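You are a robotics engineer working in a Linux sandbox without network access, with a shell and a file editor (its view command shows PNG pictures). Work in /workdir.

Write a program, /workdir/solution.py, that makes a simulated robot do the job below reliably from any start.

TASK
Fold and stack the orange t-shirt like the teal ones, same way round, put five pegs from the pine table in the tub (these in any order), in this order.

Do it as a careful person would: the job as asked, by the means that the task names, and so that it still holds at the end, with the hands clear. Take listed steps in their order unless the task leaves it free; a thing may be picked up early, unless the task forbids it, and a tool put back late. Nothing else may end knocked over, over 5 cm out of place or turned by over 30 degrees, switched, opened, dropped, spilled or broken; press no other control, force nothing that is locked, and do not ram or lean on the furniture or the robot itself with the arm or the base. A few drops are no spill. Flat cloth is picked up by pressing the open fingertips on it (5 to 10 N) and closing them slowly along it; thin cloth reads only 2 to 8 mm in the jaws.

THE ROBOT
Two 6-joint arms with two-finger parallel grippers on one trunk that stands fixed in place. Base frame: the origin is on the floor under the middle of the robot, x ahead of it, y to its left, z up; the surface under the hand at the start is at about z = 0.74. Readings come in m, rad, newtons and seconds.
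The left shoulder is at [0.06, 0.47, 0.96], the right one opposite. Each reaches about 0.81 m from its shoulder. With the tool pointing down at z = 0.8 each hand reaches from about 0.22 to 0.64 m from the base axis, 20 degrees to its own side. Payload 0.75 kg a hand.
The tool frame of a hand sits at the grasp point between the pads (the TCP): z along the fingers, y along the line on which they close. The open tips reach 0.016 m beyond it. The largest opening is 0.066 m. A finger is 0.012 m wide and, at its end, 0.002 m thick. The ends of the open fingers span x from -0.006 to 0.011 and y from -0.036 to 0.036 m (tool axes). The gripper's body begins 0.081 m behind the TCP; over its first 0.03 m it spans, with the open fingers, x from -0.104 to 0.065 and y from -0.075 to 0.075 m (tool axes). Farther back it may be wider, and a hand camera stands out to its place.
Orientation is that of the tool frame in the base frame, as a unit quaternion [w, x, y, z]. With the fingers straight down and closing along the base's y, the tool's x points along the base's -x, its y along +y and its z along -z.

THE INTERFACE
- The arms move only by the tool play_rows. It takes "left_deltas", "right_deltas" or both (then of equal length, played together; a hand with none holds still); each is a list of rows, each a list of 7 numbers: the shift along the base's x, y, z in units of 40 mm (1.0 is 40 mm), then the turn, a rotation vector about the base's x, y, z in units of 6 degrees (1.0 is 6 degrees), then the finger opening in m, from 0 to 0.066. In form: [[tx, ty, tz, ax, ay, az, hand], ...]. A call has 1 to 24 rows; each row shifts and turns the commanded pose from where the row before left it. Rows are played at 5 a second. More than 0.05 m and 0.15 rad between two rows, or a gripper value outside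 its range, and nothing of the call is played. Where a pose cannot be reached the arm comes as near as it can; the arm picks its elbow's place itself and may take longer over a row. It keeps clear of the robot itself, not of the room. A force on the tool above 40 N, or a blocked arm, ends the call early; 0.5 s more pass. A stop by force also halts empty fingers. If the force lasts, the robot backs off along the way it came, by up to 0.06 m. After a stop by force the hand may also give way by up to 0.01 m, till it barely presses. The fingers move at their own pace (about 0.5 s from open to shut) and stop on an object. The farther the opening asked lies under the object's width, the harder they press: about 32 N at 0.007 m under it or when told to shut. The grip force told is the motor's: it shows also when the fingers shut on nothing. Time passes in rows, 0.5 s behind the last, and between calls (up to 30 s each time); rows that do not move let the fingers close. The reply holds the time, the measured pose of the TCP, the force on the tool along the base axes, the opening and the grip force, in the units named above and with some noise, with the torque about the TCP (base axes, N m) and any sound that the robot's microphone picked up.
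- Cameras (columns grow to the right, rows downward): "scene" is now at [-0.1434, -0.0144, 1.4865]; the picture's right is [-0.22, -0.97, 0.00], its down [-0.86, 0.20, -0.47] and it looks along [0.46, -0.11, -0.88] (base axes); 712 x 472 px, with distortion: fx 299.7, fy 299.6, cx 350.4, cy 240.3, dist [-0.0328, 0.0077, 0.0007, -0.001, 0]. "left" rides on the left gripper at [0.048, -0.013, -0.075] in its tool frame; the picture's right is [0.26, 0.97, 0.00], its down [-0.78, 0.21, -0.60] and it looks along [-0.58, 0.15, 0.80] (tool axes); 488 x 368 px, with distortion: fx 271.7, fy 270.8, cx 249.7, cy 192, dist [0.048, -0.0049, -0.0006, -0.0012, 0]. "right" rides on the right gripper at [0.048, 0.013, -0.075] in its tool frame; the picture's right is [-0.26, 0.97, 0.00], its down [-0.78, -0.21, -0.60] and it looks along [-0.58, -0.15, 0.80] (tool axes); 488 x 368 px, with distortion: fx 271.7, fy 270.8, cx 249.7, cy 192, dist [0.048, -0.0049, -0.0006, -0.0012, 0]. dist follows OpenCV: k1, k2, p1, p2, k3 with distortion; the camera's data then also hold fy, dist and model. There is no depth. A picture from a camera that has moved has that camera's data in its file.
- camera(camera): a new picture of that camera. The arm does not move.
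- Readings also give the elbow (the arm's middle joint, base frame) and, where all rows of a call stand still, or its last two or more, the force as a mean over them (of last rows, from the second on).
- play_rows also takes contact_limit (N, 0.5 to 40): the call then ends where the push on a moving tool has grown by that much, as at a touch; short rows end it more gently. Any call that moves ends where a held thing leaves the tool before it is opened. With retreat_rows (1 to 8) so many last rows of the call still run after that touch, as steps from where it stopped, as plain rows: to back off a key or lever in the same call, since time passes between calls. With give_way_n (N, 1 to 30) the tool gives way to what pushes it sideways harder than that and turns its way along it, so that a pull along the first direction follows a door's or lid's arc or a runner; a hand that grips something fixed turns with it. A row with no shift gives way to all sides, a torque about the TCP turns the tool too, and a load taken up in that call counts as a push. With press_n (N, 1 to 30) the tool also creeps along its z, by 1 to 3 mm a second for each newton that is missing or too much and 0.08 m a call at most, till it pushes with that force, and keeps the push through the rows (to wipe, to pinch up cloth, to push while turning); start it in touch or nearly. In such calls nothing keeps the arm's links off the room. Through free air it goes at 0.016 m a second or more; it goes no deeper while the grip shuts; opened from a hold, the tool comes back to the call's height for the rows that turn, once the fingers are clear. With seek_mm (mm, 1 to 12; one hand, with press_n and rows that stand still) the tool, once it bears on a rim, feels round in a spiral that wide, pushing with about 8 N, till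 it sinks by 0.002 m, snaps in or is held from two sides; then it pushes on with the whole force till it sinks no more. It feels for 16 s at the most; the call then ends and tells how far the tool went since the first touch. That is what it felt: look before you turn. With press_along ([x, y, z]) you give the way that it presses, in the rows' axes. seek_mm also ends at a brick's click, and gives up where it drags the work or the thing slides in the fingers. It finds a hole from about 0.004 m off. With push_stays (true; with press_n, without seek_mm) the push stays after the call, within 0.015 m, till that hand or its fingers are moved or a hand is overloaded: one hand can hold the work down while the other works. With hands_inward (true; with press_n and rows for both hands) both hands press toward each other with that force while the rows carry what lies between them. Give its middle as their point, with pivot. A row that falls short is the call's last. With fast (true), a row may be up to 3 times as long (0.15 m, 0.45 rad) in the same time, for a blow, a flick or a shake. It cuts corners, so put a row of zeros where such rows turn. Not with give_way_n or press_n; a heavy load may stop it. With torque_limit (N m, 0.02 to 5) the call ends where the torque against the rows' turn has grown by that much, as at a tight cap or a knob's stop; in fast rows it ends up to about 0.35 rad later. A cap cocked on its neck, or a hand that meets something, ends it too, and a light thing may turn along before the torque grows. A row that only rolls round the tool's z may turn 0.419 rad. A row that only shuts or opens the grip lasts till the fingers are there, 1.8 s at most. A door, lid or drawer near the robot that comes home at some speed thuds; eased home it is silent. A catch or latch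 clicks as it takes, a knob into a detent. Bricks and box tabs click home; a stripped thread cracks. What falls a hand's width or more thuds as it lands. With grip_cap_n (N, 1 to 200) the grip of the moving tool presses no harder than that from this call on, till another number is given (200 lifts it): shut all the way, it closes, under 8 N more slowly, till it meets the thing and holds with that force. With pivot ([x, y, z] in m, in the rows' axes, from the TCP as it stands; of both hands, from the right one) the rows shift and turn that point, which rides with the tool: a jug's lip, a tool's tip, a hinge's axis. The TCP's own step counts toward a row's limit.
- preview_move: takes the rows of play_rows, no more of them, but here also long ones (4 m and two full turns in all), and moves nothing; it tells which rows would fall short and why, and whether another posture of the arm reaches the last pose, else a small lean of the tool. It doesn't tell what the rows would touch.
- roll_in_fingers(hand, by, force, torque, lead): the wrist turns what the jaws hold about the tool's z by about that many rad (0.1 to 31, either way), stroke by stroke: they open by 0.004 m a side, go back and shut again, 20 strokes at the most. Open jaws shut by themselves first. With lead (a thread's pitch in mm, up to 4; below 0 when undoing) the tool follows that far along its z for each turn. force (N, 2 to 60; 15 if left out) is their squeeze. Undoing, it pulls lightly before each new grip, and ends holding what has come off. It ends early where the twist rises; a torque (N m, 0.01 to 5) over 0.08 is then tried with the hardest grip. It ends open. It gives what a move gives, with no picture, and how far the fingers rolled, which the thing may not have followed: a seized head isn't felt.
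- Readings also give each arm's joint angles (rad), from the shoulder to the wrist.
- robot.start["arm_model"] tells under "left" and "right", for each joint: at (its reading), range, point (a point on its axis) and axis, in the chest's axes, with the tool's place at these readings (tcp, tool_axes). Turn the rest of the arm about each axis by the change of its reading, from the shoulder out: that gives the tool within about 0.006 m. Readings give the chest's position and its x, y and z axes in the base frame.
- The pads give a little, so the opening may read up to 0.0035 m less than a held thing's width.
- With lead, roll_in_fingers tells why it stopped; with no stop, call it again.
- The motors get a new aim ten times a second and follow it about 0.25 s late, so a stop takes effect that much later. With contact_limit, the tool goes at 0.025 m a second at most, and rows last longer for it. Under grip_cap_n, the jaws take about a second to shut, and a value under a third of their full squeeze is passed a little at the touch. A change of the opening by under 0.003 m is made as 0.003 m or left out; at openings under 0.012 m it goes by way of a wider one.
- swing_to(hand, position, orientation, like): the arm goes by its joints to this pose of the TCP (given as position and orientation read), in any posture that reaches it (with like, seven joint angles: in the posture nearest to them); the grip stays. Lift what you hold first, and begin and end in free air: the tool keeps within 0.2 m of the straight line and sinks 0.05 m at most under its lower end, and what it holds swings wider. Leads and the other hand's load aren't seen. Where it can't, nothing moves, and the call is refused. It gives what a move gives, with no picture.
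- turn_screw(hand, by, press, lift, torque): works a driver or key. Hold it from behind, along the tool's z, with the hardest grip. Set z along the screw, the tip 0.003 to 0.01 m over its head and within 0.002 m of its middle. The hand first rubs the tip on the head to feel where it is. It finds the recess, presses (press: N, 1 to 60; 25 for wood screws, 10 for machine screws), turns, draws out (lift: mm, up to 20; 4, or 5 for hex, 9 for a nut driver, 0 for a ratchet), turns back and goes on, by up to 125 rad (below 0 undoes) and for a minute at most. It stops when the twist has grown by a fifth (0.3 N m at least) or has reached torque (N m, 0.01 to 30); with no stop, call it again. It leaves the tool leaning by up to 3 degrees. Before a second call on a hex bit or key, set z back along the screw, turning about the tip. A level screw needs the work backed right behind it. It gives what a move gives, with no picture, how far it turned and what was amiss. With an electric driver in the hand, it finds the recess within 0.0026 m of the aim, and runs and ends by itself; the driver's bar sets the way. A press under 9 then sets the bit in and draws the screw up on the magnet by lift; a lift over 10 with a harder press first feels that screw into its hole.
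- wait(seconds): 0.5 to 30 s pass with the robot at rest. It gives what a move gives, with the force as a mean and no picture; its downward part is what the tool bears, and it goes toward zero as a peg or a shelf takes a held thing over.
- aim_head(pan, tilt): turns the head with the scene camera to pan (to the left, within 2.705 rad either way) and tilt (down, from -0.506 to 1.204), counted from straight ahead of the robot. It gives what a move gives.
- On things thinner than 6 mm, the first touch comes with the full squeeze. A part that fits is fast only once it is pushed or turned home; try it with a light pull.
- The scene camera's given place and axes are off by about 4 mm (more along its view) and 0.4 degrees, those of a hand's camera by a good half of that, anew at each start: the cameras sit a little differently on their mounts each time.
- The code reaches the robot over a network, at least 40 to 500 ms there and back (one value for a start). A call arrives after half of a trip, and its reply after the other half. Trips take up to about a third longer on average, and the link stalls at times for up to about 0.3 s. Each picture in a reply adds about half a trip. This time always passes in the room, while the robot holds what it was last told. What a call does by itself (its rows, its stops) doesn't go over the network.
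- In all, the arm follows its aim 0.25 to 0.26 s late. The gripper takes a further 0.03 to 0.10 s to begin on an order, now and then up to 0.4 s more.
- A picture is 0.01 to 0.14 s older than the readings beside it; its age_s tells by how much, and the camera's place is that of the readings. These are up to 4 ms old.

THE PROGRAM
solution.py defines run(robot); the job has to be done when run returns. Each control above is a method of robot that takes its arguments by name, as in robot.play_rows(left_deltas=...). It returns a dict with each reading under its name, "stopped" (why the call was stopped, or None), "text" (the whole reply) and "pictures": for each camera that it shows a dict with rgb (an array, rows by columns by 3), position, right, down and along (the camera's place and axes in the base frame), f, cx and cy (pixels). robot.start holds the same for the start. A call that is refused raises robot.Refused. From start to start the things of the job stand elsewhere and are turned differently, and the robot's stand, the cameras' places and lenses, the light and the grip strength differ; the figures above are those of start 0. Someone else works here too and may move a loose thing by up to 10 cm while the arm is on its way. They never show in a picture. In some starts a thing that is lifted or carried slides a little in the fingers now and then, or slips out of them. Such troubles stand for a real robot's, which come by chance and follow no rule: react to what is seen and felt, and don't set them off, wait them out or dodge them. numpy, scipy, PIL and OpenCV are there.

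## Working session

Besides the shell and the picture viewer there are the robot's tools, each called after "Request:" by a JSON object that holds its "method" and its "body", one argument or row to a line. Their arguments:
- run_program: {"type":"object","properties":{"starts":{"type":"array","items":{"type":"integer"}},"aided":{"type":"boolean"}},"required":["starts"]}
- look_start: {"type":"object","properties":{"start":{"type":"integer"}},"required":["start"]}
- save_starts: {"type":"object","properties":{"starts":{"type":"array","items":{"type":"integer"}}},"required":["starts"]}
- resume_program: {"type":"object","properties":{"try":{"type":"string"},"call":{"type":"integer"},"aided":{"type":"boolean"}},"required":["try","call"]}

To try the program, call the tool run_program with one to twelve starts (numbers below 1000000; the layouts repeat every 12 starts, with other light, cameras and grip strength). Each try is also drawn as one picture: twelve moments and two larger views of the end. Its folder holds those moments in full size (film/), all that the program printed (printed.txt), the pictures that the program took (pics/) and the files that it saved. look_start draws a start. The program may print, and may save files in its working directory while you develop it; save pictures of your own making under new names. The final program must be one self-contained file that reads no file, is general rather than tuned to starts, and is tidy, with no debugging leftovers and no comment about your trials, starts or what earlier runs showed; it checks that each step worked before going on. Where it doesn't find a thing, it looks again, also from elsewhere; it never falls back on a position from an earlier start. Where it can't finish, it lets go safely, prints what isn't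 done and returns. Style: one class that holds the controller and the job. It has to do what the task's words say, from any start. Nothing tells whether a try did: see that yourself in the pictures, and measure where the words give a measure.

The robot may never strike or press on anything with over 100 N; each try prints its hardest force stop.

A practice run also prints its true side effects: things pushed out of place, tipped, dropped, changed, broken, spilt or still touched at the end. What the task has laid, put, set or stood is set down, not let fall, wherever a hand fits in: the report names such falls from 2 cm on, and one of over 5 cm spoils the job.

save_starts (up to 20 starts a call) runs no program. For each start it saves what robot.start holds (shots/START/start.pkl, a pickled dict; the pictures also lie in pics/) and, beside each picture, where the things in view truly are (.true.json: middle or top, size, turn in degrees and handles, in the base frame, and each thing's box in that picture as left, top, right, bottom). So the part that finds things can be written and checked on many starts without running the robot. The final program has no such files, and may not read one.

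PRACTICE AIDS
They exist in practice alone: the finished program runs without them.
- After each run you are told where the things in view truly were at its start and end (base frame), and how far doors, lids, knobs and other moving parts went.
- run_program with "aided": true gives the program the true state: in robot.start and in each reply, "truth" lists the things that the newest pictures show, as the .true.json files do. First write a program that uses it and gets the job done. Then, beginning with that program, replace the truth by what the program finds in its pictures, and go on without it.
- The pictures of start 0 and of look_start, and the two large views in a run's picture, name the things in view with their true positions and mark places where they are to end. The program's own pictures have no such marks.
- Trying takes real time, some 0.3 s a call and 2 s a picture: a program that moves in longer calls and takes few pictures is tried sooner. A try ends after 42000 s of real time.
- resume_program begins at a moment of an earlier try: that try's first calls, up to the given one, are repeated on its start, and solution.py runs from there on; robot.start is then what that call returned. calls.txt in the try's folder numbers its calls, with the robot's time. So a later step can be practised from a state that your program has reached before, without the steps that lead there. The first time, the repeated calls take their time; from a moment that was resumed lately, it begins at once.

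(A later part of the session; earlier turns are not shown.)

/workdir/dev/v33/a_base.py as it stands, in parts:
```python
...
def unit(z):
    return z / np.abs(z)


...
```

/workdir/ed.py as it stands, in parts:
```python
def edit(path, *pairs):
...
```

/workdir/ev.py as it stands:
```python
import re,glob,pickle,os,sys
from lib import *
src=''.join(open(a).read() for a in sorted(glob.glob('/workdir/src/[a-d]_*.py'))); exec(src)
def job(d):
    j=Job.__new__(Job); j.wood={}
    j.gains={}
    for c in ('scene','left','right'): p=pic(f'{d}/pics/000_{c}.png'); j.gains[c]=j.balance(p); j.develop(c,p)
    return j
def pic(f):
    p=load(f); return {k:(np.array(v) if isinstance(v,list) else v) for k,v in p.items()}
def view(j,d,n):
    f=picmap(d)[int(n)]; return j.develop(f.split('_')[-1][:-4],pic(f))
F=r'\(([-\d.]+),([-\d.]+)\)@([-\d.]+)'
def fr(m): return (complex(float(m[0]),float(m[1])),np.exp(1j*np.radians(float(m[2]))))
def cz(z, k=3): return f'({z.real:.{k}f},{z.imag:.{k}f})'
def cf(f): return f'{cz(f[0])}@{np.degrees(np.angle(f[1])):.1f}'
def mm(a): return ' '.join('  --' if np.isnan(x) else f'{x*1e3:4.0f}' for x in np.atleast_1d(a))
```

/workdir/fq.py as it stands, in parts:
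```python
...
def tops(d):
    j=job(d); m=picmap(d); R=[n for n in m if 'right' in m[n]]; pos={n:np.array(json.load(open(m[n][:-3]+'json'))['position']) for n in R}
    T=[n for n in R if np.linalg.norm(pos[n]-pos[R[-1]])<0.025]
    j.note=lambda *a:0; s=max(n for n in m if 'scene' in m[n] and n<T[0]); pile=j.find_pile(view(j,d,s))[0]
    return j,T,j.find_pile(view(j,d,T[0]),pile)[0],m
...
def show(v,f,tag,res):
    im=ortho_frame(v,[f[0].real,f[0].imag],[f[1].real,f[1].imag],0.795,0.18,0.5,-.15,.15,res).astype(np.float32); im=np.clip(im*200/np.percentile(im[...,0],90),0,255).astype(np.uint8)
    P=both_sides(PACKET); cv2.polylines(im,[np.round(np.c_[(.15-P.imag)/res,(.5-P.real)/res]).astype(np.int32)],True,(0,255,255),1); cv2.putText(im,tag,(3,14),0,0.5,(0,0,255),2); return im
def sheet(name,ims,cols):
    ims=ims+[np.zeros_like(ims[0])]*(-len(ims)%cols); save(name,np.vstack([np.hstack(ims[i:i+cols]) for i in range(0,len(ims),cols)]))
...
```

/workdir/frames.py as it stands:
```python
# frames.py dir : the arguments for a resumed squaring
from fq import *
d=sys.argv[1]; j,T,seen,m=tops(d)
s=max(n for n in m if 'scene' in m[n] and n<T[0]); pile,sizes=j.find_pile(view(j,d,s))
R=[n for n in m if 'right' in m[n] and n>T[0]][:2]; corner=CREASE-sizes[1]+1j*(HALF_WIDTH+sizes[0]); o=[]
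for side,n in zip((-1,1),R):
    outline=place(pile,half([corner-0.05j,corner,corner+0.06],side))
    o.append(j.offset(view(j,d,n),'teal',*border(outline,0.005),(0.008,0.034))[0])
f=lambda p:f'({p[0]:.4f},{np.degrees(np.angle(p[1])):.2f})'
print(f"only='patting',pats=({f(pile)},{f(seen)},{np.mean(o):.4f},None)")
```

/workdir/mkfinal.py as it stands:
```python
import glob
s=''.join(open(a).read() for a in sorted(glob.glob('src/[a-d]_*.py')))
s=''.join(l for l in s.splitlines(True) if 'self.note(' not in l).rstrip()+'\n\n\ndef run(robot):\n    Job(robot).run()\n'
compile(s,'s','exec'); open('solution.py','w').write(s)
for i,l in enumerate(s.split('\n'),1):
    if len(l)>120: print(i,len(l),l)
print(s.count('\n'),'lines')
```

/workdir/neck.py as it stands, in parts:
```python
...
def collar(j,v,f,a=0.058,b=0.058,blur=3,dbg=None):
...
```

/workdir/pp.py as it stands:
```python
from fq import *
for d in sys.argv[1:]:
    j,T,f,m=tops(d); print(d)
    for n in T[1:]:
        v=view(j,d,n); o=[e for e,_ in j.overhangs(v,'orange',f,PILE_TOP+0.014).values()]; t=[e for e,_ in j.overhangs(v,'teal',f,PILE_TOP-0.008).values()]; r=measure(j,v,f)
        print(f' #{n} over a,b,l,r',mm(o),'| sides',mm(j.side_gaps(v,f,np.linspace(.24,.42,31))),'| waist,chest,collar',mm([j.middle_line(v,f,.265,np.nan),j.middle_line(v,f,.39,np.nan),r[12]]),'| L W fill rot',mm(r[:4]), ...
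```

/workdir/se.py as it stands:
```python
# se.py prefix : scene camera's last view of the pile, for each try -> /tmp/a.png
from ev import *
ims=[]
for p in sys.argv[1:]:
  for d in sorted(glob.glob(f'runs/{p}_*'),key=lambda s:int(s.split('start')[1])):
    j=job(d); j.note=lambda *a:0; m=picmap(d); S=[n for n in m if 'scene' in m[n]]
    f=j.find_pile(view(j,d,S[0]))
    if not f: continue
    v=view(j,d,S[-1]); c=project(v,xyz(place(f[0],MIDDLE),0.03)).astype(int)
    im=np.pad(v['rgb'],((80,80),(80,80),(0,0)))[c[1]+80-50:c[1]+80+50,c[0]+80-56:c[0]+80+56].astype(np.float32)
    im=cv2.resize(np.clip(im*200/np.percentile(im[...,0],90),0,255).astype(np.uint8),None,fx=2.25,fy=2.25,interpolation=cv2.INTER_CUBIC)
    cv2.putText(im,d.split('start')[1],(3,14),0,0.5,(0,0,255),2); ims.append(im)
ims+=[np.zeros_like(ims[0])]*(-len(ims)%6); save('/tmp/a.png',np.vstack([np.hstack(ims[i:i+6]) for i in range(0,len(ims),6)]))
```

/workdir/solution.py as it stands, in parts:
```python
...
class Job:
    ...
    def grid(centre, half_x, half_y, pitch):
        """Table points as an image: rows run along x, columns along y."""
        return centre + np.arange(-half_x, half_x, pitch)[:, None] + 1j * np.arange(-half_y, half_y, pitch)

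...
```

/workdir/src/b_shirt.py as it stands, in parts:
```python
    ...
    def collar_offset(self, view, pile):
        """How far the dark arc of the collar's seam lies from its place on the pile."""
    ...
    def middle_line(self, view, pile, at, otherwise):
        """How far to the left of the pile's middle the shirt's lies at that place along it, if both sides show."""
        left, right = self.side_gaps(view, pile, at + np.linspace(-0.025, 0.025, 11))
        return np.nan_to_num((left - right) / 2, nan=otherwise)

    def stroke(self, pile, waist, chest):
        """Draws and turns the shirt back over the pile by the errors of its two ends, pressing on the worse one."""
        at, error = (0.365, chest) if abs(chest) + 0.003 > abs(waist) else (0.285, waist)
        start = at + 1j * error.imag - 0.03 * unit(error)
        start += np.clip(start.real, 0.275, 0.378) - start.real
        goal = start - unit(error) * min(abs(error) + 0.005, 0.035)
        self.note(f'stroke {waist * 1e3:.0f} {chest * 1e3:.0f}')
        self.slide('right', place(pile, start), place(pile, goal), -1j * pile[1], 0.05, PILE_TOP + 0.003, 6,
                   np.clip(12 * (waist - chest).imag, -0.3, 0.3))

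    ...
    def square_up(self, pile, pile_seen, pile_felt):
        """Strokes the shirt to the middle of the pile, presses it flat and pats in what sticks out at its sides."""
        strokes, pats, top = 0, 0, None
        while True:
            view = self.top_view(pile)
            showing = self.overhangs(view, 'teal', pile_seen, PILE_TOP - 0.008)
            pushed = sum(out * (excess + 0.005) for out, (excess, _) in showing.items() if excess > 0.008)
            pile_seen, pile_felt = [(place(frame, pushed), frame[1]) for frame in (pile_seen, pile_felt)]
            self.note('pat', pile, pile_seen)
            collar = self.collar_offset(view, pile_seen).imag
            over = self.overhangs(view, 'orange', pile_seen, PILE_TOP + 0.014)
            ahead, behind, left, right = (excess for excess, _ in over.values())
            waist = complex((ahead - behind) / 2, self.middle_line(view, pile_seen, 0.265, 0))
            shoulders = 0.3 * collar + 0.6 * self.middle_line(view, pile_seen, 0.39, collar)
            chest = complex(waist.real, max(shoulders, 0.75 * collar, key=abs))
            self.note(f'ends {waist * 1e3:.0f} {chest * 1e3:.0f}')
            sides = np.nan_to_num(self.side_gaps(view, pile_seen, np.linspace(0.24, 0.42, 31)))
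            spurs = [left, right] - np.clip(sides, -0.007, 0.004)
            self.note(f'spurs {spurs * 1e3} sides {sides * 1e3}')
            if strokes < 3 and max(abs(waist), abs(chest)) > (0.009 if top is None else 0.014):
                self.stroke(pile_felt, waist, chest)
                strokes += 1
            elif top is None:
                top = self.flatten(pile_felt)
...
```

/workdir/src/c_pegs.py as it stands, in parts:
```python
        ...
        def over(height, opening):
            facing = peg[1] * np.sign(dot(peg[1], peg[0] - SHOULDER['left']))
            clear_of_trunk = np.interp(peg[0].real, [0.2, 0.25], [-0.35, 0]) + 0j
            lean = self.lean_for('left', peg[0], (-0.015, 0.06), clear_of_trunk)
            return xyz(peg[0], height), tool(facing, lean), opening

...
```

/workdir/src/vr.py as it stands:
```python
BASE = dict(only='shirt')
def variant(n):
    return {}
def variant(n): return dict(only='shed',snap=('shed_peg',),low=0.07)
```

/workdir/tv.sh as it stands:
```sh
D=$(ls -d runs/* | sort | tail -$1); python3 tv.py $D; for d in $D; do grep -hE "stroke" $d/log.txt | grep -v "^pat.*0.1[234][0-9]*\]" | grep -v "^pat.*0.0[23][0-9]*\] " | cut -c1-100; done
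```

```bash
cd /workdir && python3 - <<'E'
from ed import edit
edit('src/b_shirt.py',
"""            collar = self.collar_offset(view, pile_seen).imag
""","""            collar = self.collar_offset(view, pile_seen)
""",
"""            waist = complex((ahead - behind) / 2, self.middle_line(view, pile_seen, 0.265, 0))
            shoulders = 0.3 * collar + 0.6 * self.middle_line(view, pile_seen, 0.39, collar)
            chest = complex(waist.real, max(shoulders, 0.75 * collar, key=abs))
""","""            # The limp collar end droops over the pile's edge, so its outline understates how far it stands over.
            ahead = max(ahead, collar.real - 0.004)
            waist = complex((ahead - behind) / 2, self.middle_line(view, pile_seen, 0.265, 0))
            shoulders = 0.3 * collar.imag + 0.6 * self.middle_line(view, pile_seen, 0.39, collar.imag)
            chest = complex(waist.real, max(shoulders, 0.75 * collar.imag, key=abs))
""",
"goal = start - unit(error) * min(abs(error) + 0.005, 0.035)","goal = start - unit(error) * min(abs(error) + 0.005, 0.035) - 0.004")
E
sed -n '108,124p' runs/085_start900003/calls.txt; bash rs.sh v30.py "$(python3 frames.py runs/085_start900003)"; cat src/vr.py
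```

```text
108 184.4 s camera
109 186.6 s play_rows
110 186.8 s camera
111 190.9 s play_rows
112 192.4 s play_rows
113 193.7 s play_rows
114 197.4 s play_rows
115 199.4 s play_rows
116 199.5 s camera
117 203.5 s play_rows
118 205.0 s play_rows
119 205.9 s play_rows
120 207.2 s play_rows
121 210.9 s play_rows
122 213.1 s play_rows
123 213.2 s camera
124 215.5 s play_rows
BASE = dict(only='shirt')
def variant(n):
    return {}
def variant(n): return dict(only='patting',pats=((0.1493-0.4684j,-10.25),(0.1485-0.4843j,-7.31),0.0045-0.0017j,None))
```

Request:
{"method": "resume_program", "body": {
  "try": "085_start900003",
  "call": 114
}}

```text
start 900003: the program ran to its end; ended at 263 s after 40 calls; force stops 0; side effects: none; picture: runs/088_start900003/film.png
truly, at the start (base frame, m): orange t-shirt middle [0.506, -0.167, 0.742], its own corners (two of the hem, then the upper outer ends) [[0.296, -0.361, 0.742], [0.256, -0.03, 0.742], [0.59, 0.097, 0.743], [0.65, -0.404, 0.743]], the middle of its top edge [0.707, -0.143, 0.742], 100% lying open; peg middle [0.361, 0.118, 0.748], turned 0.0 degrees; peg tub top [0.693, 0.413, 0.744], turned 105.0 degrees; peg middle [0.285, 0.066, 0.748], turned -93.0 degrees; peg middle [0.308, 0.221, 0.748], turned 75.0 degrees; peg middle [0.645, 0.145, 0.748], turned -155.0 degrees; peg middle [0.531, 0.215, 0.748], turned -158.0 degrees; tub middle [0.693, 0.413, 0.762], turned 105.0 degrees
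truly, at the end (base frame, m): orange t-shirt middle [0.48, -0.538, 0.794], its own corners (two of the hem, then the upper outer ends) [[0.565, -0.502, 0.796], [0.514, -0.616, 0.788], [0.545, -0.504, 0.791], [0.513, -0.602, 0.797]], the middle of its top edge [0.597, -0.556, 0.779], 27% lying open; peg middle [0.361, 0.118, 0.748], turned 0.0 degrees; peg tub top [0.693, 0.413, 0.744], turned 105.0 degrees; peg middle [0.285, 0.066, 0.748], turned -93.0 degrees; peg middle [0.308, 0.221, 0.748], turned 75.0 degrees; peg middle [0.645, 0.145, 0.748], turned -155.0 degrees; peg middle [0.531, 0.215, 0.748], turned -158.0 degrees; folded teal t-shirt middle [0.482, -0.532, 0.771], turned -98.0 degrees; folded teal t-shirt middle [0.489, -0.536, 0.75], turned -102.0 degrees
```

```bash
cd /workdir && d=$(ls -d runs/* | sort | tail -1); grep -E "NOTE" $d/log.txt; bash tv.sh 1; cat tv.py
```

```text
   NOTE #7 over teal -218 3 -16 -137
   NOTE #7 collar 0.026+0.010j 0.0147
   NOTE #7 over orange -6 -3 -4 -11
   NOTE #7 ends 12-1j 12+9j
   NOTE #7 spurs [ 2.5 -3.5] sides [-11.5628683  -11.76283572]
   NOTE #7 stroke 12-1j 12+9j
   NOTE #14 over teal -36 -57 -0 -177
   NOTE #14 collar 0.014-0.012j 0.0123
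   NOTE #14 over orange -6 9 -18 7
   NOTE #14 ends 0-6j 0-11j
   NOTE #14 spurs [-11.5         11.42609496] sides [-20.29976188  -3.92609496]
   NOTE #14 stroke 0-6j 0-11j
   NOTE #21 over teal -220 3 -16 -147
   NOTE #21 collar 0.012-0.006j 0.0180
   NOTE #21 over orange -6 9 -12 5
   NOTE #21 ends -1-4j -1-7j
   NOTE #21 spurs [-5.5         9.96162986] sides [-15.4881221   -4.46162986]
   NOTE #40 over teal -220 3 -16 -149
   NOTE #40 collar 0.012-0.004j 0.0177
   NOTE #40 over orange -6 7 -12 5
   NOTE #40 ends 0-4j 0-6j
   NOTE #40 spurs [-5.5         7.42843995] sides [-14.89704008  -1.92843995]
runs/088_start900003
   L    W fill  rot | over r l | stick r l | collar
   NOTE #7 stroke 12-1j 12+9j
   NOTE #14 stroke 0-6j 0-11j
# tv.py dirs : top views of resumed squarings -> /tmp/s.png
from fq import *
S=[]
for d in sys.argv[1:]:
    fs=sorted(glob.glob(d+'/pics/*_right.png'),key=lambda f:int(f.split('/')[-1].split('_')[0]))
    j=Job.__new__(Job); j.note=lambda *a:0; j.wood={}; j.gains={'right':j.balance(pic(fs[0]))}; L=open(d+'/log.txt').read(); print(d)
    for f,q,t,te in zip(fs[1:],re.findall(r'SNAP pat \d+ '+F,L),re.findall(r'SHIRT pat own (\S+ \S+).*neck (\S+ top \S+)',L),re.findall(r'TEAL (\S+)',L)):
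        v=j.develop('right',pic(f)); S.append(show(v,fr(q),d[5:8]+' '+d[-2:],0.0018)); r=measure(j,v,fr(q))
        print(mm(r[:4]),'|',mm(r[6:8]),'|',mm(r[10:12]),'|',mm(r[12]),*t,te)
print('   L    W fill  rot | over r l | stick r l | collar')
sheet('/tmp/s.png',S,9)Traceback (most recent call last):
  File "/workdir/tv.py", line 11, in <module>
    sheet('/tmp/s.png',S,9)
    ~~~~~^^^^^^^^^^^^^^^^^^
  File "/workdir/fq.py", line 25, in sheet
    ims=ims+[np.zeros_like(ims[0])]*(-len(ims)%cols); save(name,np.vstack([np.hstack(ims[i:i+cols]) for i in range(0,len(ims),cols)]))
                           ~~~^^^
IndexError: list index out of range
```

```bash
cd /workdir && python3 - <<'E'
import cv2,numpy as np,glob
fs=sorted(glob.glob('runs/088_start900003/pics/*_right.png'))[-4:]
cv2.imwrite('/tmp/p.png',np.hstack([cv2.imread(f)[10:290,110:390] for f in fs]))
E
python3 mkfinal.py && python3 dry.py 0 2>&1 | tail -3; mkdir -p dev/v34 && cp src/[a-c]_*.py solution.py dev/v34/; grep -nE "self\.V|note\(" solution.py
```

```text
971 121         points, shifts = self.grid(0.41 + 0j, 0.08, 0.14, 0.001), self.grid(0.01 + 0j, 0.036, 0.06, 0.002).reshape(-1, 1)
1239 lines
   reach left [ 0.388 -0.212  0.784] 0.608 fold_hem shirt
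Not done: folding and stacking the shirt; the shirt does not lie square on the pile.
0 rows 1626 -818259241664233301
```

View /tmp/p.png

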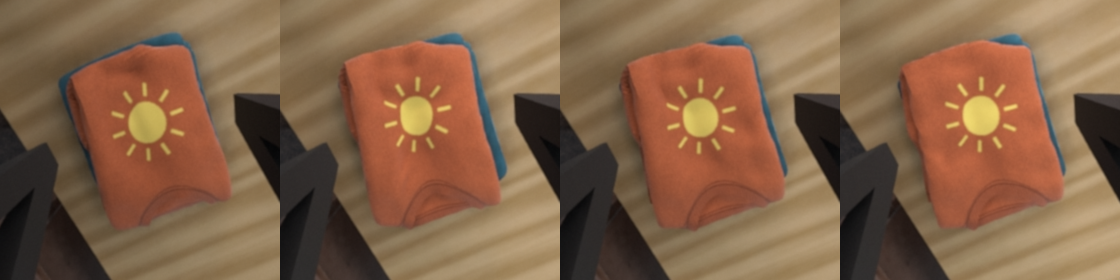

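```bash
cd /workdir && python3 - <<'E'
from ed import edit
edit('src/b_shirt.py',
"""        points, shifts = self.grid(0.41 + 0j, 0.08, 0.14, 0.001), self.grid(0.01 + 0j, 0.036, 0.06, 0.002).reshape(-1, 1)
""","""        points = self.grid(0.41 + 0j, 0.08, 0.14, 0.001)
        shifts = self.grid(0.01 + 0j, 0.036, 0.06, 0.002).reshape(-1, 1)
""")
E
python3 mkfinal.py && cp src/[a-c]_*.py solution.py dev/v34/; grep -nE "collar|overhangs" dry.py | cut -c1-220; grep -nE "self\.V|note\(|open\(" solution.py
```

```text
1240 lines
35:    J.collar_offset=lambda *a: 0.03j; J.overhangs=lambda *a: {o:(0.02*(a[2]=='orange'),0.3375+0.1*o) for o in (1,-1,1j,-1j)}; J.find_tub=lambda self,view: (0.74+0.27j,np.exp(0.1j))
```

Request:
{"method": "run_program", "body": {
  "starts": [950004,950005,950006,950007,950008,950009,950010,950011,950012,950013,950014,950015]
}}

```text
start 950004: the program ran to its end; ended at 388 s after 224 calls; force stops 0; side effects: none; picture: runs/089_start950004/film.png
truly, at the start (base frame, m): orange t-shirt middle [0.441, -0.265, 0.742], its own corners (two of the hem, then the upper outer ends) [[0.228, -0.454, 0.742], [0.193, -0.123, 0.742], [0.529, -0.001, 0.743], [0.582, -0.504, 0.743]], the middle of its top edge [0.643, -0.243, 0.742], 100% lying open; peg middle [0.304, 0.161, 0.748], turned 112.0 degrees; peg tub top [0.739, 0.26, 0.744], turned 75.0 degrees; peg middle [0.327, -0.06, 0.748], turned -169.0 degrees; peg middle [0.59, 0.117, 0.748], turned -60.0 degrees; peg middle [0.236, 0.002, 0.748], turned 89.0 degrees; peg middle [0.469, 0.12, 0.748], turned -23.0 degrees
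truly, at the end (base frame, m): orange t-shirt middle [0.345, -0.613, 0.794], its own corners (two of the hem, then the upper outer ends) [[0.419, -0.549, 0.786], [0.414, -0.664, 0.787], [0.381, -0.58, 0.795], [0.396, -0.665, 0.797]], the middle of its top edge [0.466, -0.617, 0.783], 26% lying open; peg middle [0.774, 0.243, 0.752], turned 64.0 degrees; peg tub top [0.736, 0.262, 0.744], turned 76.0 degrees; peg middle [0.741, 0.264, 0.752], turned 69.0 degrees; peg middle [0.723, 0.271, 0.752], turned -112.0 degrees; peg middle [0.761, 0.27, 0.752], turned 72.0 degrees; peg middle [0.749, 0.273, 0.767], turned -98.0 degrees; folded teal t-shirt middle [0.357, -0.616, 0.771], turned -90.0 degrees; folded teal t-shirt middle [0.355, -0.613, 0.75], turned -93.0 degrees

start 950005: the program ran to its end; ended at 406 s after 263 calls; force stops 0; side effects: none; picture: runs/089_start950005/film.png
truly, at the start (base frame, m): orange t-shirt middle [0.441, -0.264, 0.742], its own corners (two of the hem, then the upper outer ends) [[0.228, -0.454, 0.742], [0.193, -0.123, 0.742], [0.529, -0.001, 0.743], [0.582, -0.503, 0.743]], the middle of its top edge [0.643, -0.243, 0.742], 100% lying open; peg middle [0.417, 0.182, 0.748], turned -141.0 degrees; peg tub top [0.699, 0.211, 0.744], turned -175.0 degrees; peg middle [0.51, 0.152, 0.748], turned 153.0 degrees; peg middle [0.346, -0.03, 0.748], turned -105.0 degrees; peg middle [0.472, 0.042, 0.748], turned -131.0 degrees; peg middle [0.368, 0.058, 0.748], turned -47.0 degrees; tub middle [0.699, 0.211, 0.762], turned -175.0 degrees
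truly, at the end (base frame, m): orange t-shirt middle [0.355, -0.658, 0.795], its own corners (two of the hem, then the upper outer ends) [[0.446, -0.583, 0.788], [0.436, -0.734, 0.792], [0.385, -0.592, 0.796], [0.392, -0.695, 0.8]], the middle of its top edge [0.459, -0.638, 0.786], 25% lying open; peg middle [0.734, 0.224, 0.752], turned 89.0 degrees; peg tub top [0.699, 0.211, 0.744], turned -175.0 degrees; peg middle [0.717, 0.219, 0.752], turned -90.0 degrees; peg middle [0.694, 0.218, 0.752], turned 93.0 degrees; peg middle [0.73, 0.218, 0.768], turned -88.0 degrees; peg middle [0.706, 0.215, 0.768], turned -84.0 degrees; folded teal t-shirt middle [0.361, -0.651, 0.771], turned -80.0 degrees; folded teal t-shirt middle [0.36, -0.642, 0.75], turned -83.0 degrees
truly, parts that move: top dark chest of drawers dark drawer slides from 0 (shut) to 313 (open) mm: 0 at the start, 0 to 0 on the way, 0 at the end

start 950006: the program ran to its end; ended at 371 s after 260 calls; force stops 0; side effects: none; picture: runs/089_start950006/film.png
truly, at the start (base frame, m): orange t-shirt middle [0.473, -0.122, 0.742], its own corners (two of the hem, then the upper outer ends) [[0.259, -0.31, 0.742], [0.226, 0.021, 0.742], [0.562, 0.141, 0.743], [0.612, -0.361, 0.743]], the middle of its top edge [0.675, -0.102, 0.742], 100% lying open; peg middle [0.372, 0.347, 0.748], turned 4.0 degrees; peg tub top [0.597, 0.313, 0.744], turned -99.0 degrees; peg middle [0.732, 0.304, 0.748], turned -12.0 degrees; peg middle [0.358, 0.184, 0.748], turned -87.0 degrees; peg middle [0.265, 0.137, 0.748], turned -62.0 degrees; peg middle [0.496, 0.165, 0.748], turned -126.0 degrees; tub middle [0.597, 0.313, 0.762], turned -99.0 degrees
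truly, at the end (base frame, m): orange t-shirt middle [0.363, -0.507, 0.794], its own corners (two of the hem, then the upper outer ends) [[0.432, -0.481, 0.788], [0.431, -0.58, 0.789], [0.416, -0.475, 0.793], [0.409, -0.541, 0.791]], the middle of its top edge [0.483, -0.487, 0.785], 27% lying open; peg middle [0.618, 0.316, 0.752], turned -105.0 degrees; peg tub top [0.591, 0.317, 0.744], turned -101.0 degrees; peg middle [0.6, 0.321, 0.752], turned -100.0 degrees; peg middle [0.558, 0.331, 0.752], turned -93.0 degrees; peg middle [0.609, 0.318, 0.768], turned -104.0 degrees; peg middle [0.582, 0.333, 0.752], turned -97.0 degrees; folded teal t-shirt middle [0.374, -0.502, 0.771], turned -86.0 degrees; folded teal t-shirt middle [0.374, -0.497, 0.75], turned -89.0 degrees

start 950007: the program ran to its end; ended at 425 s after 237 calls; force stops 0; side effects: none; picture: runs/089_start950007/film.png
truly, at the start (base frame, m): orange t-shirt middle [0.506, -0.167, 0.742], its own corners (two of the hem, then the upper outer ends) [[0.296, -0.36, 0.742], [0.256, -0.03, 0.742], [0.59, 0.097, 0.743], [0.65, -0.404, 0.743]], the middle of its top edge [0.707, -0.143, 0.742], 100% lying open; peg middle [0.361, 0.119, 0.748], turned 0.0 degrees; peg tub top [0.693, 0.413, 0.744], turned 105.0 degrees; peg middle [0.285, 0.066, 0.748], turned -93.0 degrees; peg middle [0.308, 0.221, 0.748], turned 75.0 degrees; peg middle [0.645, 0.145, 0.748], turned -155.0 degrees; peg middle [0.531, 0.216, 0.748], turned -158.0 degrees
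truly, at the end (base frame, m): orange t-shirt middle [0.487, -0.538, 0.794], its own corners (two of the hem, then the upper outer ends) [[0.596, -0.507, 0.792], [0.507, -0.634, 0.786], [0.554, -0.541, 0.788], [0.524, -0.592, 0.791]], the middle of its top edge [0.598, -0.545, 0.783], 28% lying open; peg middle [0.731, 0.424, 0.752], turned 100.0 degrees; peg tub top [0.693, 0.413, 0.744], turned 105.0 degrees; peg middle [0.697, 0.421, 0.752], turned -85.0 degrees; peg middle [0.677, 0.423, 0.752], turned -80.0 degrees; peg middle [0.714, 0.432, 0.763], turned 101.0 degrees; peg middle [0.691, 0.42, 0.768], turned 107.0 degrees; folded teal t-shirt middle [0.492, -0.534, 0.771], turned -99.0 degrees; folded teal t-shirt middle [0.49, -0.536, 0.75], turned -102.0 degrees
truly, parts that move: top dark chest of drawers dark drawer slides from 0 (shut) to 313 (open) mm: 0 at the start, 0 to 0 on the way, 0 at the end

start 950008: the program ran to its end; ended at 369 s after 251 calls; force stops 0; side effects: none; picture: runs/089_start950008/film.png
truly, at the start (base frame, m): orange t-shirt middle [0.441, -0.065, 0.742], its own corners (two of the hem, then the upper outer ends) [[0.228, -0.254, 0.742], [0.193, 0.077, 0.742], [0.529, 0.199, 0.743], [0.582, -0.304, 0.743]], the middle of its top edge [0.643, -0.043, 0.742], 100% lying open; peg middle [0.445, 0.352, 0.748], turned -130.0 degrees; peg tub top [0.696, 0.247, 0.744], turned -69.0 degrees; peg middle [0.225, 0.296, 0.748], turned -3.0 degrees; peg middle [0.305, 0.368, 0.748], turned 87.0 degrees; peg middle [0.444, 0.209, 0.748], turned 23.0 degrees; peg middle [0.63, 0.395, 0.748], turned 106.0 degrees; folded teal t-shirt middle [0.336, -0.394, 0.771], turned -93.0 degrees; folded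 teal t-shirt middle [0.334, -0.393, 0.75], turned -95.0 degrees
truly, at the end (base frame, m): orange t-shirt middle [0.33, -0.397, 0.794], its own corners (two of the hem, then the upper outer ends) [[0.4, -0.309, 0.791], [0.407, -0.427, 0.792], [0.378, -0.376, 0.788], [0.371, -0.465, 0.801]], the middle of its top edge [0.443, -0.406, 0.783], 27% lying open; peg tub top [0.692, 0.247, 0.744], turned -67.0 degrees; peg middle [0.714, 0.249, 0.752], turned 112.0 degrees; peg middle [0.683, 0.244, 0.752], turned 114.0 degrees; peg middle [0.716, 0.263, 0.768], turned -72.0 degrees; peg middle [0.694, 0.259, 0.763], turned 108.0 degrees; folded teal t-shirt middle [0.334, -0.395, 0.771], turned -93.0 degrees; folded teal t-shirt middle [0.334, -0.394, 0.75], turned -95.0 degrees

start 950009: the program ran to its end; ended at 335 s after 232 calls; force stops 0; side effects: none; picture: runs/089_start950009/film.png
truly, at the start (base frame, m): orange t-shirt middle [0.43, -0.168, 0.742], its own corners (two of the hem, then the upper outer ends) [[0.209, -0.348, 0.742], [0.189, -0.016, 0.742], [0.529, 0.091, 0.743], [0.561, -0.412, 0.743]], the middle of its top edge [0.632, -0.155, 0.742], 100% lying open; peg middle [0.568, 0.142, 0.748], turned 24.0 degrees; peg tub top [0.571, 0.384, 0.744], turned 38.0 degrees; peg middle [0.341, 0.242, 0.748], turned -97.0 degrees; peg middle [0.289, 0.104, 0.748], turned -61.0 degrees; peg middle [0.696, 0.166, 0.748], turned 57.0 degrees; peg middle [0.254, 0.244, 0.748], turned 159.0 degrees; tub middle [0.571, 0.384, 0.762], turned 38.0 degrees
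truly, at the end (base frame, m): orange t-shirt middle [0.36, -0.525, 0.793], its own corners (two of the hem, then the upper outer ends) [[0.44, -0.489, 0.793], [0.423, -0.604, 0.787], [0.408, -0.465, 0.799], [0.412, -0.562, 0.792]], the middle of its top edge [0.476, -0.532, 0.783], 28% lying open; peg middle [0.587, 0.362, 0.752], turned -137.0 degrees; peg tub top [0.571, 0.384, 0.744], turned 38.0 degrees; peg middle [0.566, 0.379, 0.752], turned 47.0 degrees; peg middle [0.549, 0.396, 0.752], turned 42.0 degrees; peg middle [0.584, 0.354, 0.768], turned 43.0 degrees; peg middle [0.563, 0.379, 0.768], turned 41.0 degrees; folded teal t-shirt middle [0.369, -0.522, 0.771], turned -94.0 degrees; folded teal t-shirt middle [0.367, -0.523, 0.75], turned -96.0 degrees; tub middle [0.571, 0.384, 0.762], turned 38.0 degrees

start 950010: the program ran to its end; ended at 359 s after 224 calls; force stops 0; side effects: none; picture: runs/089_start950010/film.png
truly, at the start (base frame, m): orange t-shirt middle [0.47, -0.166, 0.742], its own corners (two of the hem, then the upper outer ends) [[0.266, -0.365, 0.742], [0.216, -0.036, 0.742], [0.545, 0.1, 0.742], [0.621, -0.399, 0.743]], the middle of its top edge [0.67, -0.136, 0.742], 100% lying open; peg middle [0.349, 0.16, 0.748], turned 10.0 degrees; peg tub top [0.754, 0.379, 0.744], turned -99.0 degrees; peg middle [0.421, 0.223, 0.748], turned 171.0 degrees; peg middle [0.351, 0.246, 0.748], turned -96.0 degrees; peg middle [0.622, 0.283, 0.748], turned 161.0 degrees; peg middle [0.461, 0.147, 0.748], turned -156.0 degrees
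truly, at the end (base frame, m): orange t-shirt middle [0.328, -0.496, 0.795], its own corners (two of the hem, then the upper outer ends) [[0.392, -0.451, 0.787], [0.391, -0.548, 0.787], [0.366, -0.433, 0.798], [0.388, -0.538, 0.792]], the middle of its top edge [0.444, -0.491, 0.783], 26% lying open; peg tub top [0.749, 0.379, 0.744], turned -100.0 degrees; peg middle [0.754, 0.369, 0.752], turned 84.0 degrees; peg middle [0.735, 0.374, 0.752], turned -91.0 degrees; peg middle [0.768, 0.366, 0.768], turned -105.0 degrees; peg middle [0.748, 0.369, 0.768], turned -101.0 degrees; folded teal t-shirt middle [0.332, -0.501, 0.771], turned -88.0 degrees; folded teal t-shirt middle [0.331, -0.499, 0.75], turned -91.0 degrees

start 950011: the program ran to its end; ended at 354 s after 225 calls; force stops 0; side effects: none; picture: runs/089_start950011/film.png
truly, at the start (base frame, m): orange t-shirt middle [0.456, -0.265, 0.742], its own corners (two of the hem, then the upper outer ends) [[0.253, -0.466, 0.742], [0.201, -0.137, 0.742], [0.53, 0.002, 0.743], [0.609, -0.497, 0.743]], the middle of its top edge [0.656, -0.234, 0.742], 100% lying open; peg middle [0.279, -0.047, 0.748], turned 59.0 degrees; peg tub top [0.727, 0.302, 0.744], turned -100.0 degrees; peg middle [0.403, 0.048, 0.748], turned -93.0 degrees; peg middle [0.268, 0.188, 0.748], turned -10.0 degrees; peg middle [0.536, 0.031, 0.748], turned -4.0 degrees; peg middle [0.574, 0.121, 0.748], turned 94.0 degrees
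truly, at the end (base frame, m): orange t-shirt middle [0.362, -0.645, 0.794], its own corners (two of the hem, then the upper outer ends) [[0.441, -0.594, 0.787], [0.421, -0.695, 0.787], [0.425, -0.598, 0.8], [0.404, -0.712, 0.799]], the middle of its top edge [0.48, -0.653, 0.783], 27% lying open; peg middle [0.736, 0.296, 0.752], turned -111.0 degrees; peg tub top [0.715, 0.304, 0.744], turned -100.0 degrees; peg middle [0.72, 0.31, 0.752], turned -103.0 degrees; peg middle [0.699, 0.314, 0.752], turned 73.0 degrees; peg middle [0.731, 0.305, 0.768], turned 79.0 degrees; peg middle [0.71, 0.308, 0.768], turned -98.0 degrees; folded teal t-shirt middle [0.367, -0.649, 0.771], turned -97.0 degrees; folded teal t-shirt middle [0.365, -0.651, 0.75], turned -99.0 degrees
truly, parts that move: top dark chest of drawers dark drawer slides from 0 (shut) to 313 (open) mm: 0 at the start, 0 to 0 on the way, 0 at the end

start 950012: the program ran to its end; ended at 349 s after 226 calls; force stops 0; side effects: none; picture: runs/089_start950012/film.png
truly, at the start (base frame, m): orange t-shirt middle [0.441, -0.265, 0.742], its own corners (two of the hem, then the upper outer ends) [[0.228, -0.454, 0.742], [0.193, -0.123, 0.742], [0.529, -0.001, 0.743], [0.582, -0.504, 0.743]], the middle of its top edge [0.643, -0.243, 0.742], 100% lying open; peg middle [0.479, 0.058, 0.748], turned 35.0 degrees; peg tub top [0.687, 0.298, 0.744], turned 105.0 degrees; peg middle [0.379, 0.184, 0.748], turned -112.0 degrees; peg middle [0.361, 0.087, 0.748], turned -169.0 degrees; peg middle [0.577, 0.062, 0.748], turned 154.0 degrees; peg middle [0.347, 0.01, 0.748], turned 170.0 degrees
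truly, at the end (base frame, m): orange t-shirt middle [0.357, -0.629, 0.793], its own corners (two of the hem, then the upper outer ends) [[0.395, -0.535, 0.787], [0.457, -0.65, 0.787], [0.388, -0.562, 0.79], [0.42, -0.669, 0.798]], the middle of its top edge [0.466, -0.598, 0.783], 28% lying open; peg middle [0.705, 0.312, 0.752], turned -86.0 degrees; peg tub top [0.683, 0.298, 0.744], turned 106.0 degrees; peg middle [0.683, 0.311, 0.752], turned 105.0 degrees; peg middle [0.666, 0.302, 0.752], turned 99.0 degrees; peg middle [0.698, 0.313, 0.768], turned -73.0 degrees; peg middle [0.677, 0.301, 0.768], turned 107.0 degrees; folded teal t-shirt middle [0.36, -0.629, 0.771], turned -72.0 degrees; folded teal t-shirt middle [0.358, -0.623, 0.75], turned -74.0 degrees

start 950013: the program ran to its end; ended at 344 s after 228 calls; force stops 0; side effects: none; picture: runs/089_start950013/film.png
truly, at the start (base frame, m): orange t-shirt middle [0.441, -0.064, 0.742], its own corners (two of the hem, then the upper outer ends) [[0.228, -0.254, 0.742], [0.193, 0.077, 0.742], [0.529, 0.199, 0.743], [0.582, -0.303, 0.743]], the middle of its top edge [0.643, -0.043, 0.742], 100% lying open; peg middle [0.477, 0.252, 0.748], turned -14.0 degrees; peg tub top [0.485, 0.381, 0.744], turned 180.0 degrees; peg middle [0.682, 0.378, 0.748], turned 17.0 degrees; peg middle [0.317, 0.33, 0.748], turned 176.0 degrees; peg middle [0.281, 0.264, 0.748], turned -143.0 degrees; peg middle [0.63, 0.251, 0.748], turned 26.0 degrees; tub middle [0.485, 0.381, 0.762], turned 180.0 degrees
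truly, at the end (base frame, m): orange t-shirt middle [0.409, -0.443, 0.794], its own corners (two of the hem, then the upper outer ends) [[0.495, -0.381, 0.79], [0.522, -0.456, 0.793], [0.426, -0.366, 0.796], [0.456, -0.471, 0.794]], the middle of its top edge [0.515, -0.426, 0.788], 25% lying open; peg middle [0.521, 0.381, 0.752], turned 77.0 degrees; peg tub top [0.485, 0.381, 0.744], turned 180.0 degrees; peg middle [0.5, 0.387, 0.752], turned 81.0 degrees; peg middle [0.465, 0.39, 0.752], turned -90.0 degrees; peg middle [0.522, 0.391, 0.768], turned -98.0 degrees; peg middle [0.484, 0.395, 0.752], turned -102.0 degrees; folded teal t-shirt middle [0.409, -0.443, 0.771], turned -78.0 degrees; folded teal t-shirt middle [0.408, -0.433, 0.75], turned -81.0 degrees; tub middle [0.485, 0.381, 0.762], turned 180.0 degrees

start 950014: the program ran to its end; ended at 366 s after 241 calls; force stops 0; side effects: none; picture: runs/089_start950014/film.png
truly, at the start (base frame, m): orange t-shirt middle [0.488, -0.174, 0.742], its own corners (two of the hem, then the upper outer ends) [[0.275, -0.364, 0.742], [0.24, -0.033, 0.742], [0.576, 0.089, 0.743], [0.629, -0.413, 0.743]], the middle of its top edge [0.69, -0.153, 0.742], 100% lying open; peg middle [0.233, 0.299, 0.748], turned -171.0 degrees; peg tub top [0.745, 0.326, 0.744], turned 103.0 degrees; peg middle [0.57, 0.427, 0.748], turned 174.0 degrees; peg middle [0.42, 0.202, 0.748], turned -153.0 degrees; peg middle [0.536, 0.247, 0.748], turned -16.0 degrees; peg middle [0.606, 0.146, 0.748], turned -41.0 degrees; tub middle [0.745, 0.326, 0.762], turned 103.0 degrees
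truly, at the end (base frame, m): orange t-shirt middle [0.362, -0.56, 0.794], its own corners (two of the hem, then the upper outer ends) [[0.458, -0.485, 0.784], [0.431, -0.634, 0.788], [0.413, -0.525, 0.786], [0.411, -0.606, 0.8]], the middle of its top edge [0.474, -0.55, 0.783], 27% lying open; peg middle [0.785, 0.339, 0.752], turned 100.0 degrees; peg tub top [0.742, 0.327, 0.744], turned 105.0 degrees; peg middle [0.753, 0.34, 0.752], turned 109.0 degrees; peg middle [0.734, 0.334, 0.752], turned 97.0 degrees; peg middle [0.768, 0.35, 0.763], turned -85.0 degrees; peg middle [0.748, 0.336, 0.768], turned -78.0 degrees; folded teal t-shirt middle [0.375, -0.564, 0.771], turned -87.0 degrees; folded teal t-shirt middle [0.375, -0.559, 0.75], turned -89.0 degrees
truly, parts that move: top dark chest of drawers dark drawer slides from 0 (shut) to 313 (open) mm: 0 at the start, 0 to 0 on the way, 0 at the end

start 950015: the program ran to its end; ended at 322 s after 236 calls; force stops 0; side effects: none; picture: runs/089_start950015/film.png
truly, at the start (base frame, m): orange t-shirt middle [0.491, -0.215, 0.742], its own corners (two of the hem, then the upper outer ends) [[0.278, -0.404, 0.742], [0.243, -0.073, 0.742], [0.579, 0.048, 0.743], [0.632, -0.454, 0.743]], the middle of its top edge [0.693, -0.193, 0.742], 100% lying open; peg middle [0.353, 0.138, 0.748], turned 177.0 degrees; peg tub top [0.721, 0.288, 0.744], turned -30.0 degrees; peg middle [0.286, 0.235, 0.748], turned -139.0 degrees; peg middle [0.578, 0.211, 0.748], turned -39.0 degrees; peg middle [0.542, 0.136, 0.748], turned 166.0 degrees; peg middle [0.299, 0.037, 0.748], turned 115.0 degrees; tub middle [0.721, 0.288, 0.762], turned -30.0 degrees
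truly, at the end (base frame, m): orange t-shirt middle [0.406, -0.587, 0.794], its own corners (two of the hem, then the upper outer ends) [[0.487, -0.529, 0.791], [0.469, -0.641, 0.787], [0.404, -0.553, 0.796], [0.463, -0.635, 0.807]], the middle of its top edge [0.512, -0.546, 0.783], 26% lying open; peg tub top [0.711, 0.291, 0.744], turned -32.0 degrees; peg middle [0.712, 0.284, 0.752], turned -112.0 degrees; peg middle [0.689, 0.295, 0.752], turned -102.0 degrees; peg middle [0.723, 0.275, 0.768], turned 62.0 degrees; peg middle [0.701, 0.281, 0.768], turned -111.0 degrees; folded teal t-shirt middle [0.41, -0.588, 0.771], turned -76.0 degrees; folded teal t-shirt middle [0.408, -0.579, 0.75], turned -78.0 degrees
```

```bash
cd /workdir && python3 fq.py 089 && python3 se.py 089; cat runs/089_*/printed.txt
```

```text
950004  236  184   86   -2 |    2    6   -3   -2 |    6    8    5   13 |    0   10 3 
950005  225  192   87    0 |   -6    2    9   -6 |    6    9    7    4 |    2    0 6 
950006  246  185   88    6 |    4   18    0   -1 |    4   11    7    2 |   12   18 3 
950007  229  194   86    0 |   -5    5    9   -4 |    2   10    6    7 |   10   16 3 
950008  230  201   80   -6 |   -1    6    4    6 |    8    8    3   28 |   -8    8 5 
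950009  231  193   86    1 |    0    3    5   -1 |    4    8   11    7 |    0    8 3 
950010  228  177   91    0 |   -2    1  -13    1 |    6    6    1    6 |   10   14 3 
950011  235  187   89    0 |    2    4   -4    2 |    3    6    8    8 |    6   12 3 
950012  229  189   88    0 |   -5    5   -5    5 |    3    9    5    3 |    0   10 3 
950013  226  178   89    0 |   -8    5   -9   -2 |    7    7    1    6 |    0    8 2 
950014  233  193   87    4 |    5    1   -6   11 |    4    9   10    7 |    6    2 2 
950015  229  182   90    0 |   -5    5   -6   -1 |    4    8    4    5 |   14   10 2 
        230  188   87    0 |   -1    5   -3   -1 |    4    8    6    6 |    4   10
          5    7    3    3 |    4    4    7    5 |    2    1    3    7 |    6    5
          L    W fill  rot | over: near far r l  | stick near far r l  | collar v,u looks
```

View /tmp/e.png

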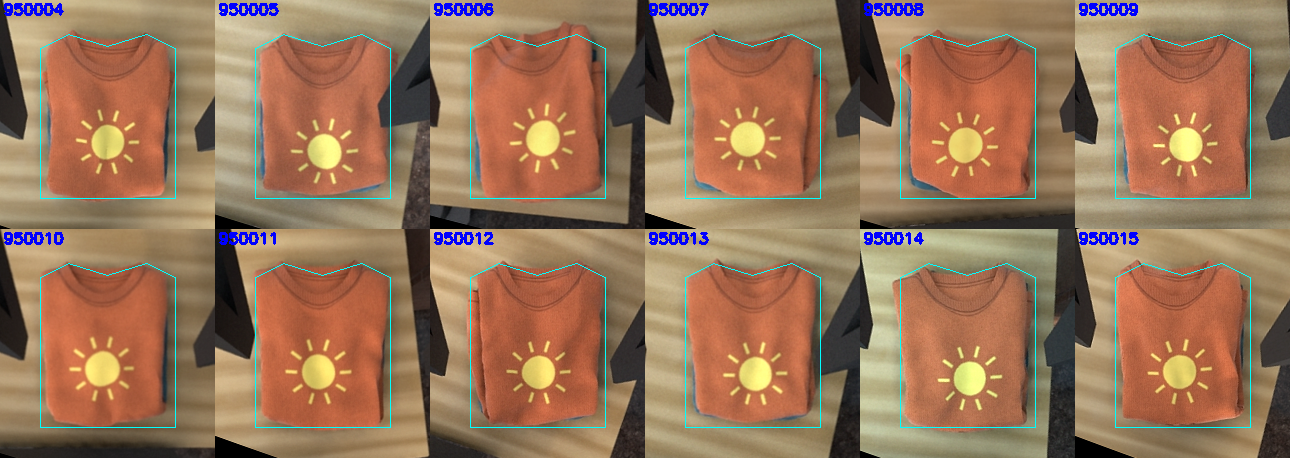

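View /tmp/t.png

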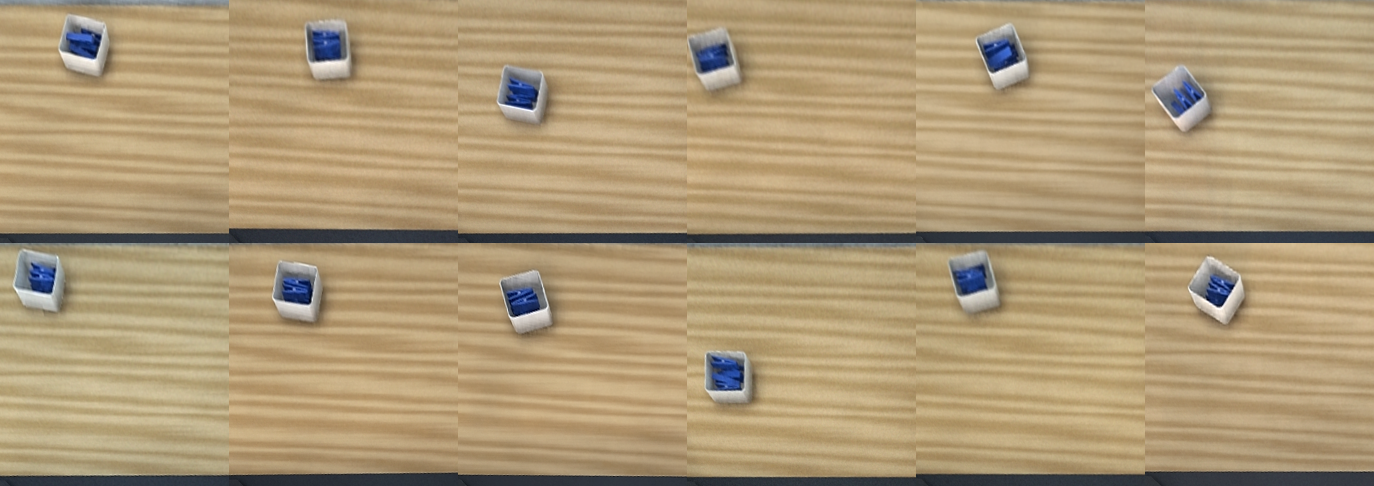

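View /tmp/a.png

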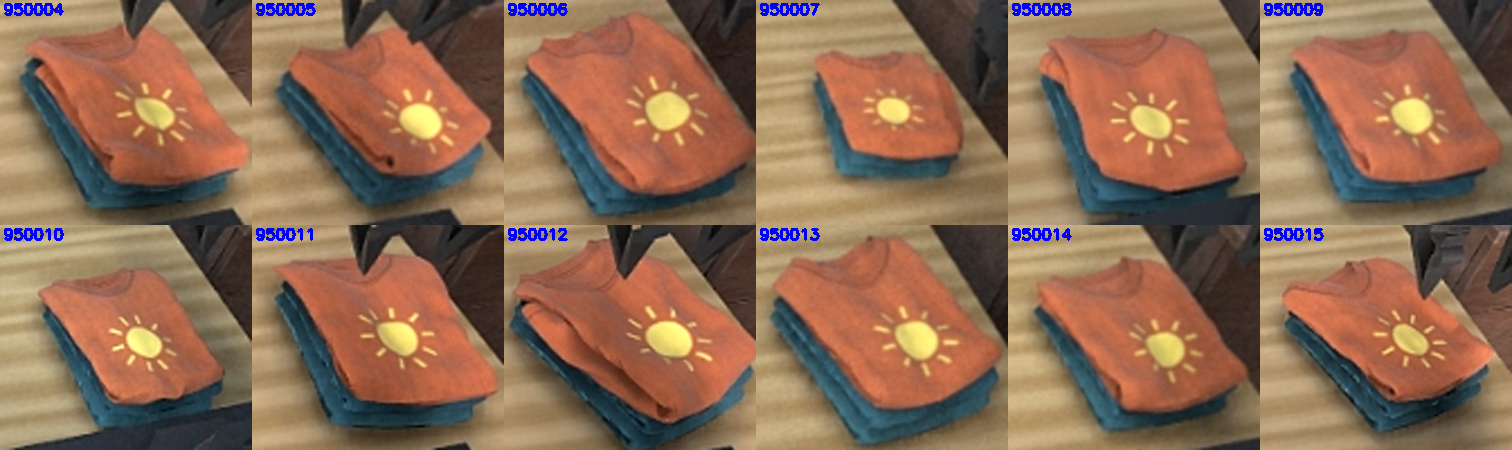

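```bash
cd /workdir && cat seq.py | head -20; python3 pp.py runs/089_start950006 runs/089_start950008 runs/085_start900002; python3 seq.py runs/089_start950006 runs/089_start950008 runs/085_start900002; python3 - <<'E'
from fq import *
S=[]
for d in ('runs/089_start950006','runs/085_start900002','runs/089_start950008'):
    j,T,f,m=tops(d)
    S+=[show(view(j,d,n),f,f'{d[-3:]} #{n}',0.0012) for n in T[1:]]
sheet('/tmp/s.png',S,6)
E
```

```text
# seq.py dir : ortho views of all scene pictures of the shirt stage -> /tmp/q.png
from ev import *
rows=[]
for d in sys.argv[1:]:
    j=job(d); j.note=lambda *a:0; m=picmap(d); R=max(n for n in m if 'right' in m[n]); ims=[]
    for n in [n for n in m if 'scene' in m[n] and 0<n<R]:
        v=view(j,d,n); G=j.grid(0.5-0.2j,0.36,0.6,0.005); z=G[j.mask(v,'orange',G,0.01)>0]; c=complex(np.median(z.real),np.median(z.imag))
        im=ortho(v,0.75,c.real-.25,c.real+.25,c.imag-.17,c.imag+.17,0.0021).astype(np.float32); im=np.clip(im*200/np.percentile(im[...,0],90),0,255).astype(np.uint8)
        im=cv2.resize(im,(162,238)); cv2.putText(im,f'{d[-2:]} #{n}',(3,14),0,0.5,(0,0,255),2); ims.append(im)
    ims=ims[-10:]; rows.append(np.hstack(ims+[np.zeros_like(ims[0])]*(10-len(ims))))
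save('/tmp/q.png',np.vstack(rows))
runs/089_start950006
 #134 over a,b,l,r   18    9    8  -21 | sides    6  -25 | waist,chest,collar   11   18   54 | L W fill rot  250  177   86    8 stick r,l    5    3
 #141 over a,b,l,r   14    7   -6    1 | sides  -12   -5 | waist,chest,collar   -4   -3    6 | L W fill rot  248  181   87    4 stick r,l    7    1
 #162 over a,b,l,r   16    5   -2    1 | sides   -8   -3 | waist,chest,collar   -4   -1   12 | L W fill rot  246  185   88    6 stick r,l    7    2
runs/089_start950008
 #108 over a,b,l,r   -0    1    6    5 | sides  -17   -3 | waist,chest,collar   -4   -2  -12 | L W fill rot  227  204   80   -5 stick r,l    4   31
 #115 over a,b,l,r    2    1   12    3 | sides  -13   -5 | waist,chest,collar   -2    2   -4 | L W fill rot  228  205   80   -4 stick r,l    3   31
 #134 over a,b,l,r    2    1   12    1 | sides  -13   -4 | waist,chest,collar   -4    3   -2 | L W fill rot  230  204   80   -4 stick r,l    3   30
 #140 over a,b,l,r    2    1    8    1 | sides  -15   -4 | waist,chest,collar   -4   -1   -4 | L W fill rot  231  200   80   -4 stick r,l    3   28
 #146 over a,b,l,r    4   -1    4    5 | sides  -16   -3 | waist,chest,collar   -4   -5   -8 | L W fill rot  230  201   80   -6 stick r,l    3   28
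runs/085_start900002
 #117 over a,b,l,r    2    7    4   -9 | sides    0  -10 | waist,chest,collar    3    7   26 | L W fill rot  233  190   87    6 stick r,l   10    2
 #124 over a,b,l,r    6   -1   -4    1 | sides  -11   -7 | waist,chest,collar   -5   -3    6 | L W fill rot  234  188   87    3 stick r,l   10    3
 #143 over a,b,l,r    8   -1    2    3 | sides   -6   -8 | waist,chest,collar   -0   -1   14 | L W fill rot  234  195   87    4 stick r,l   11    3
```

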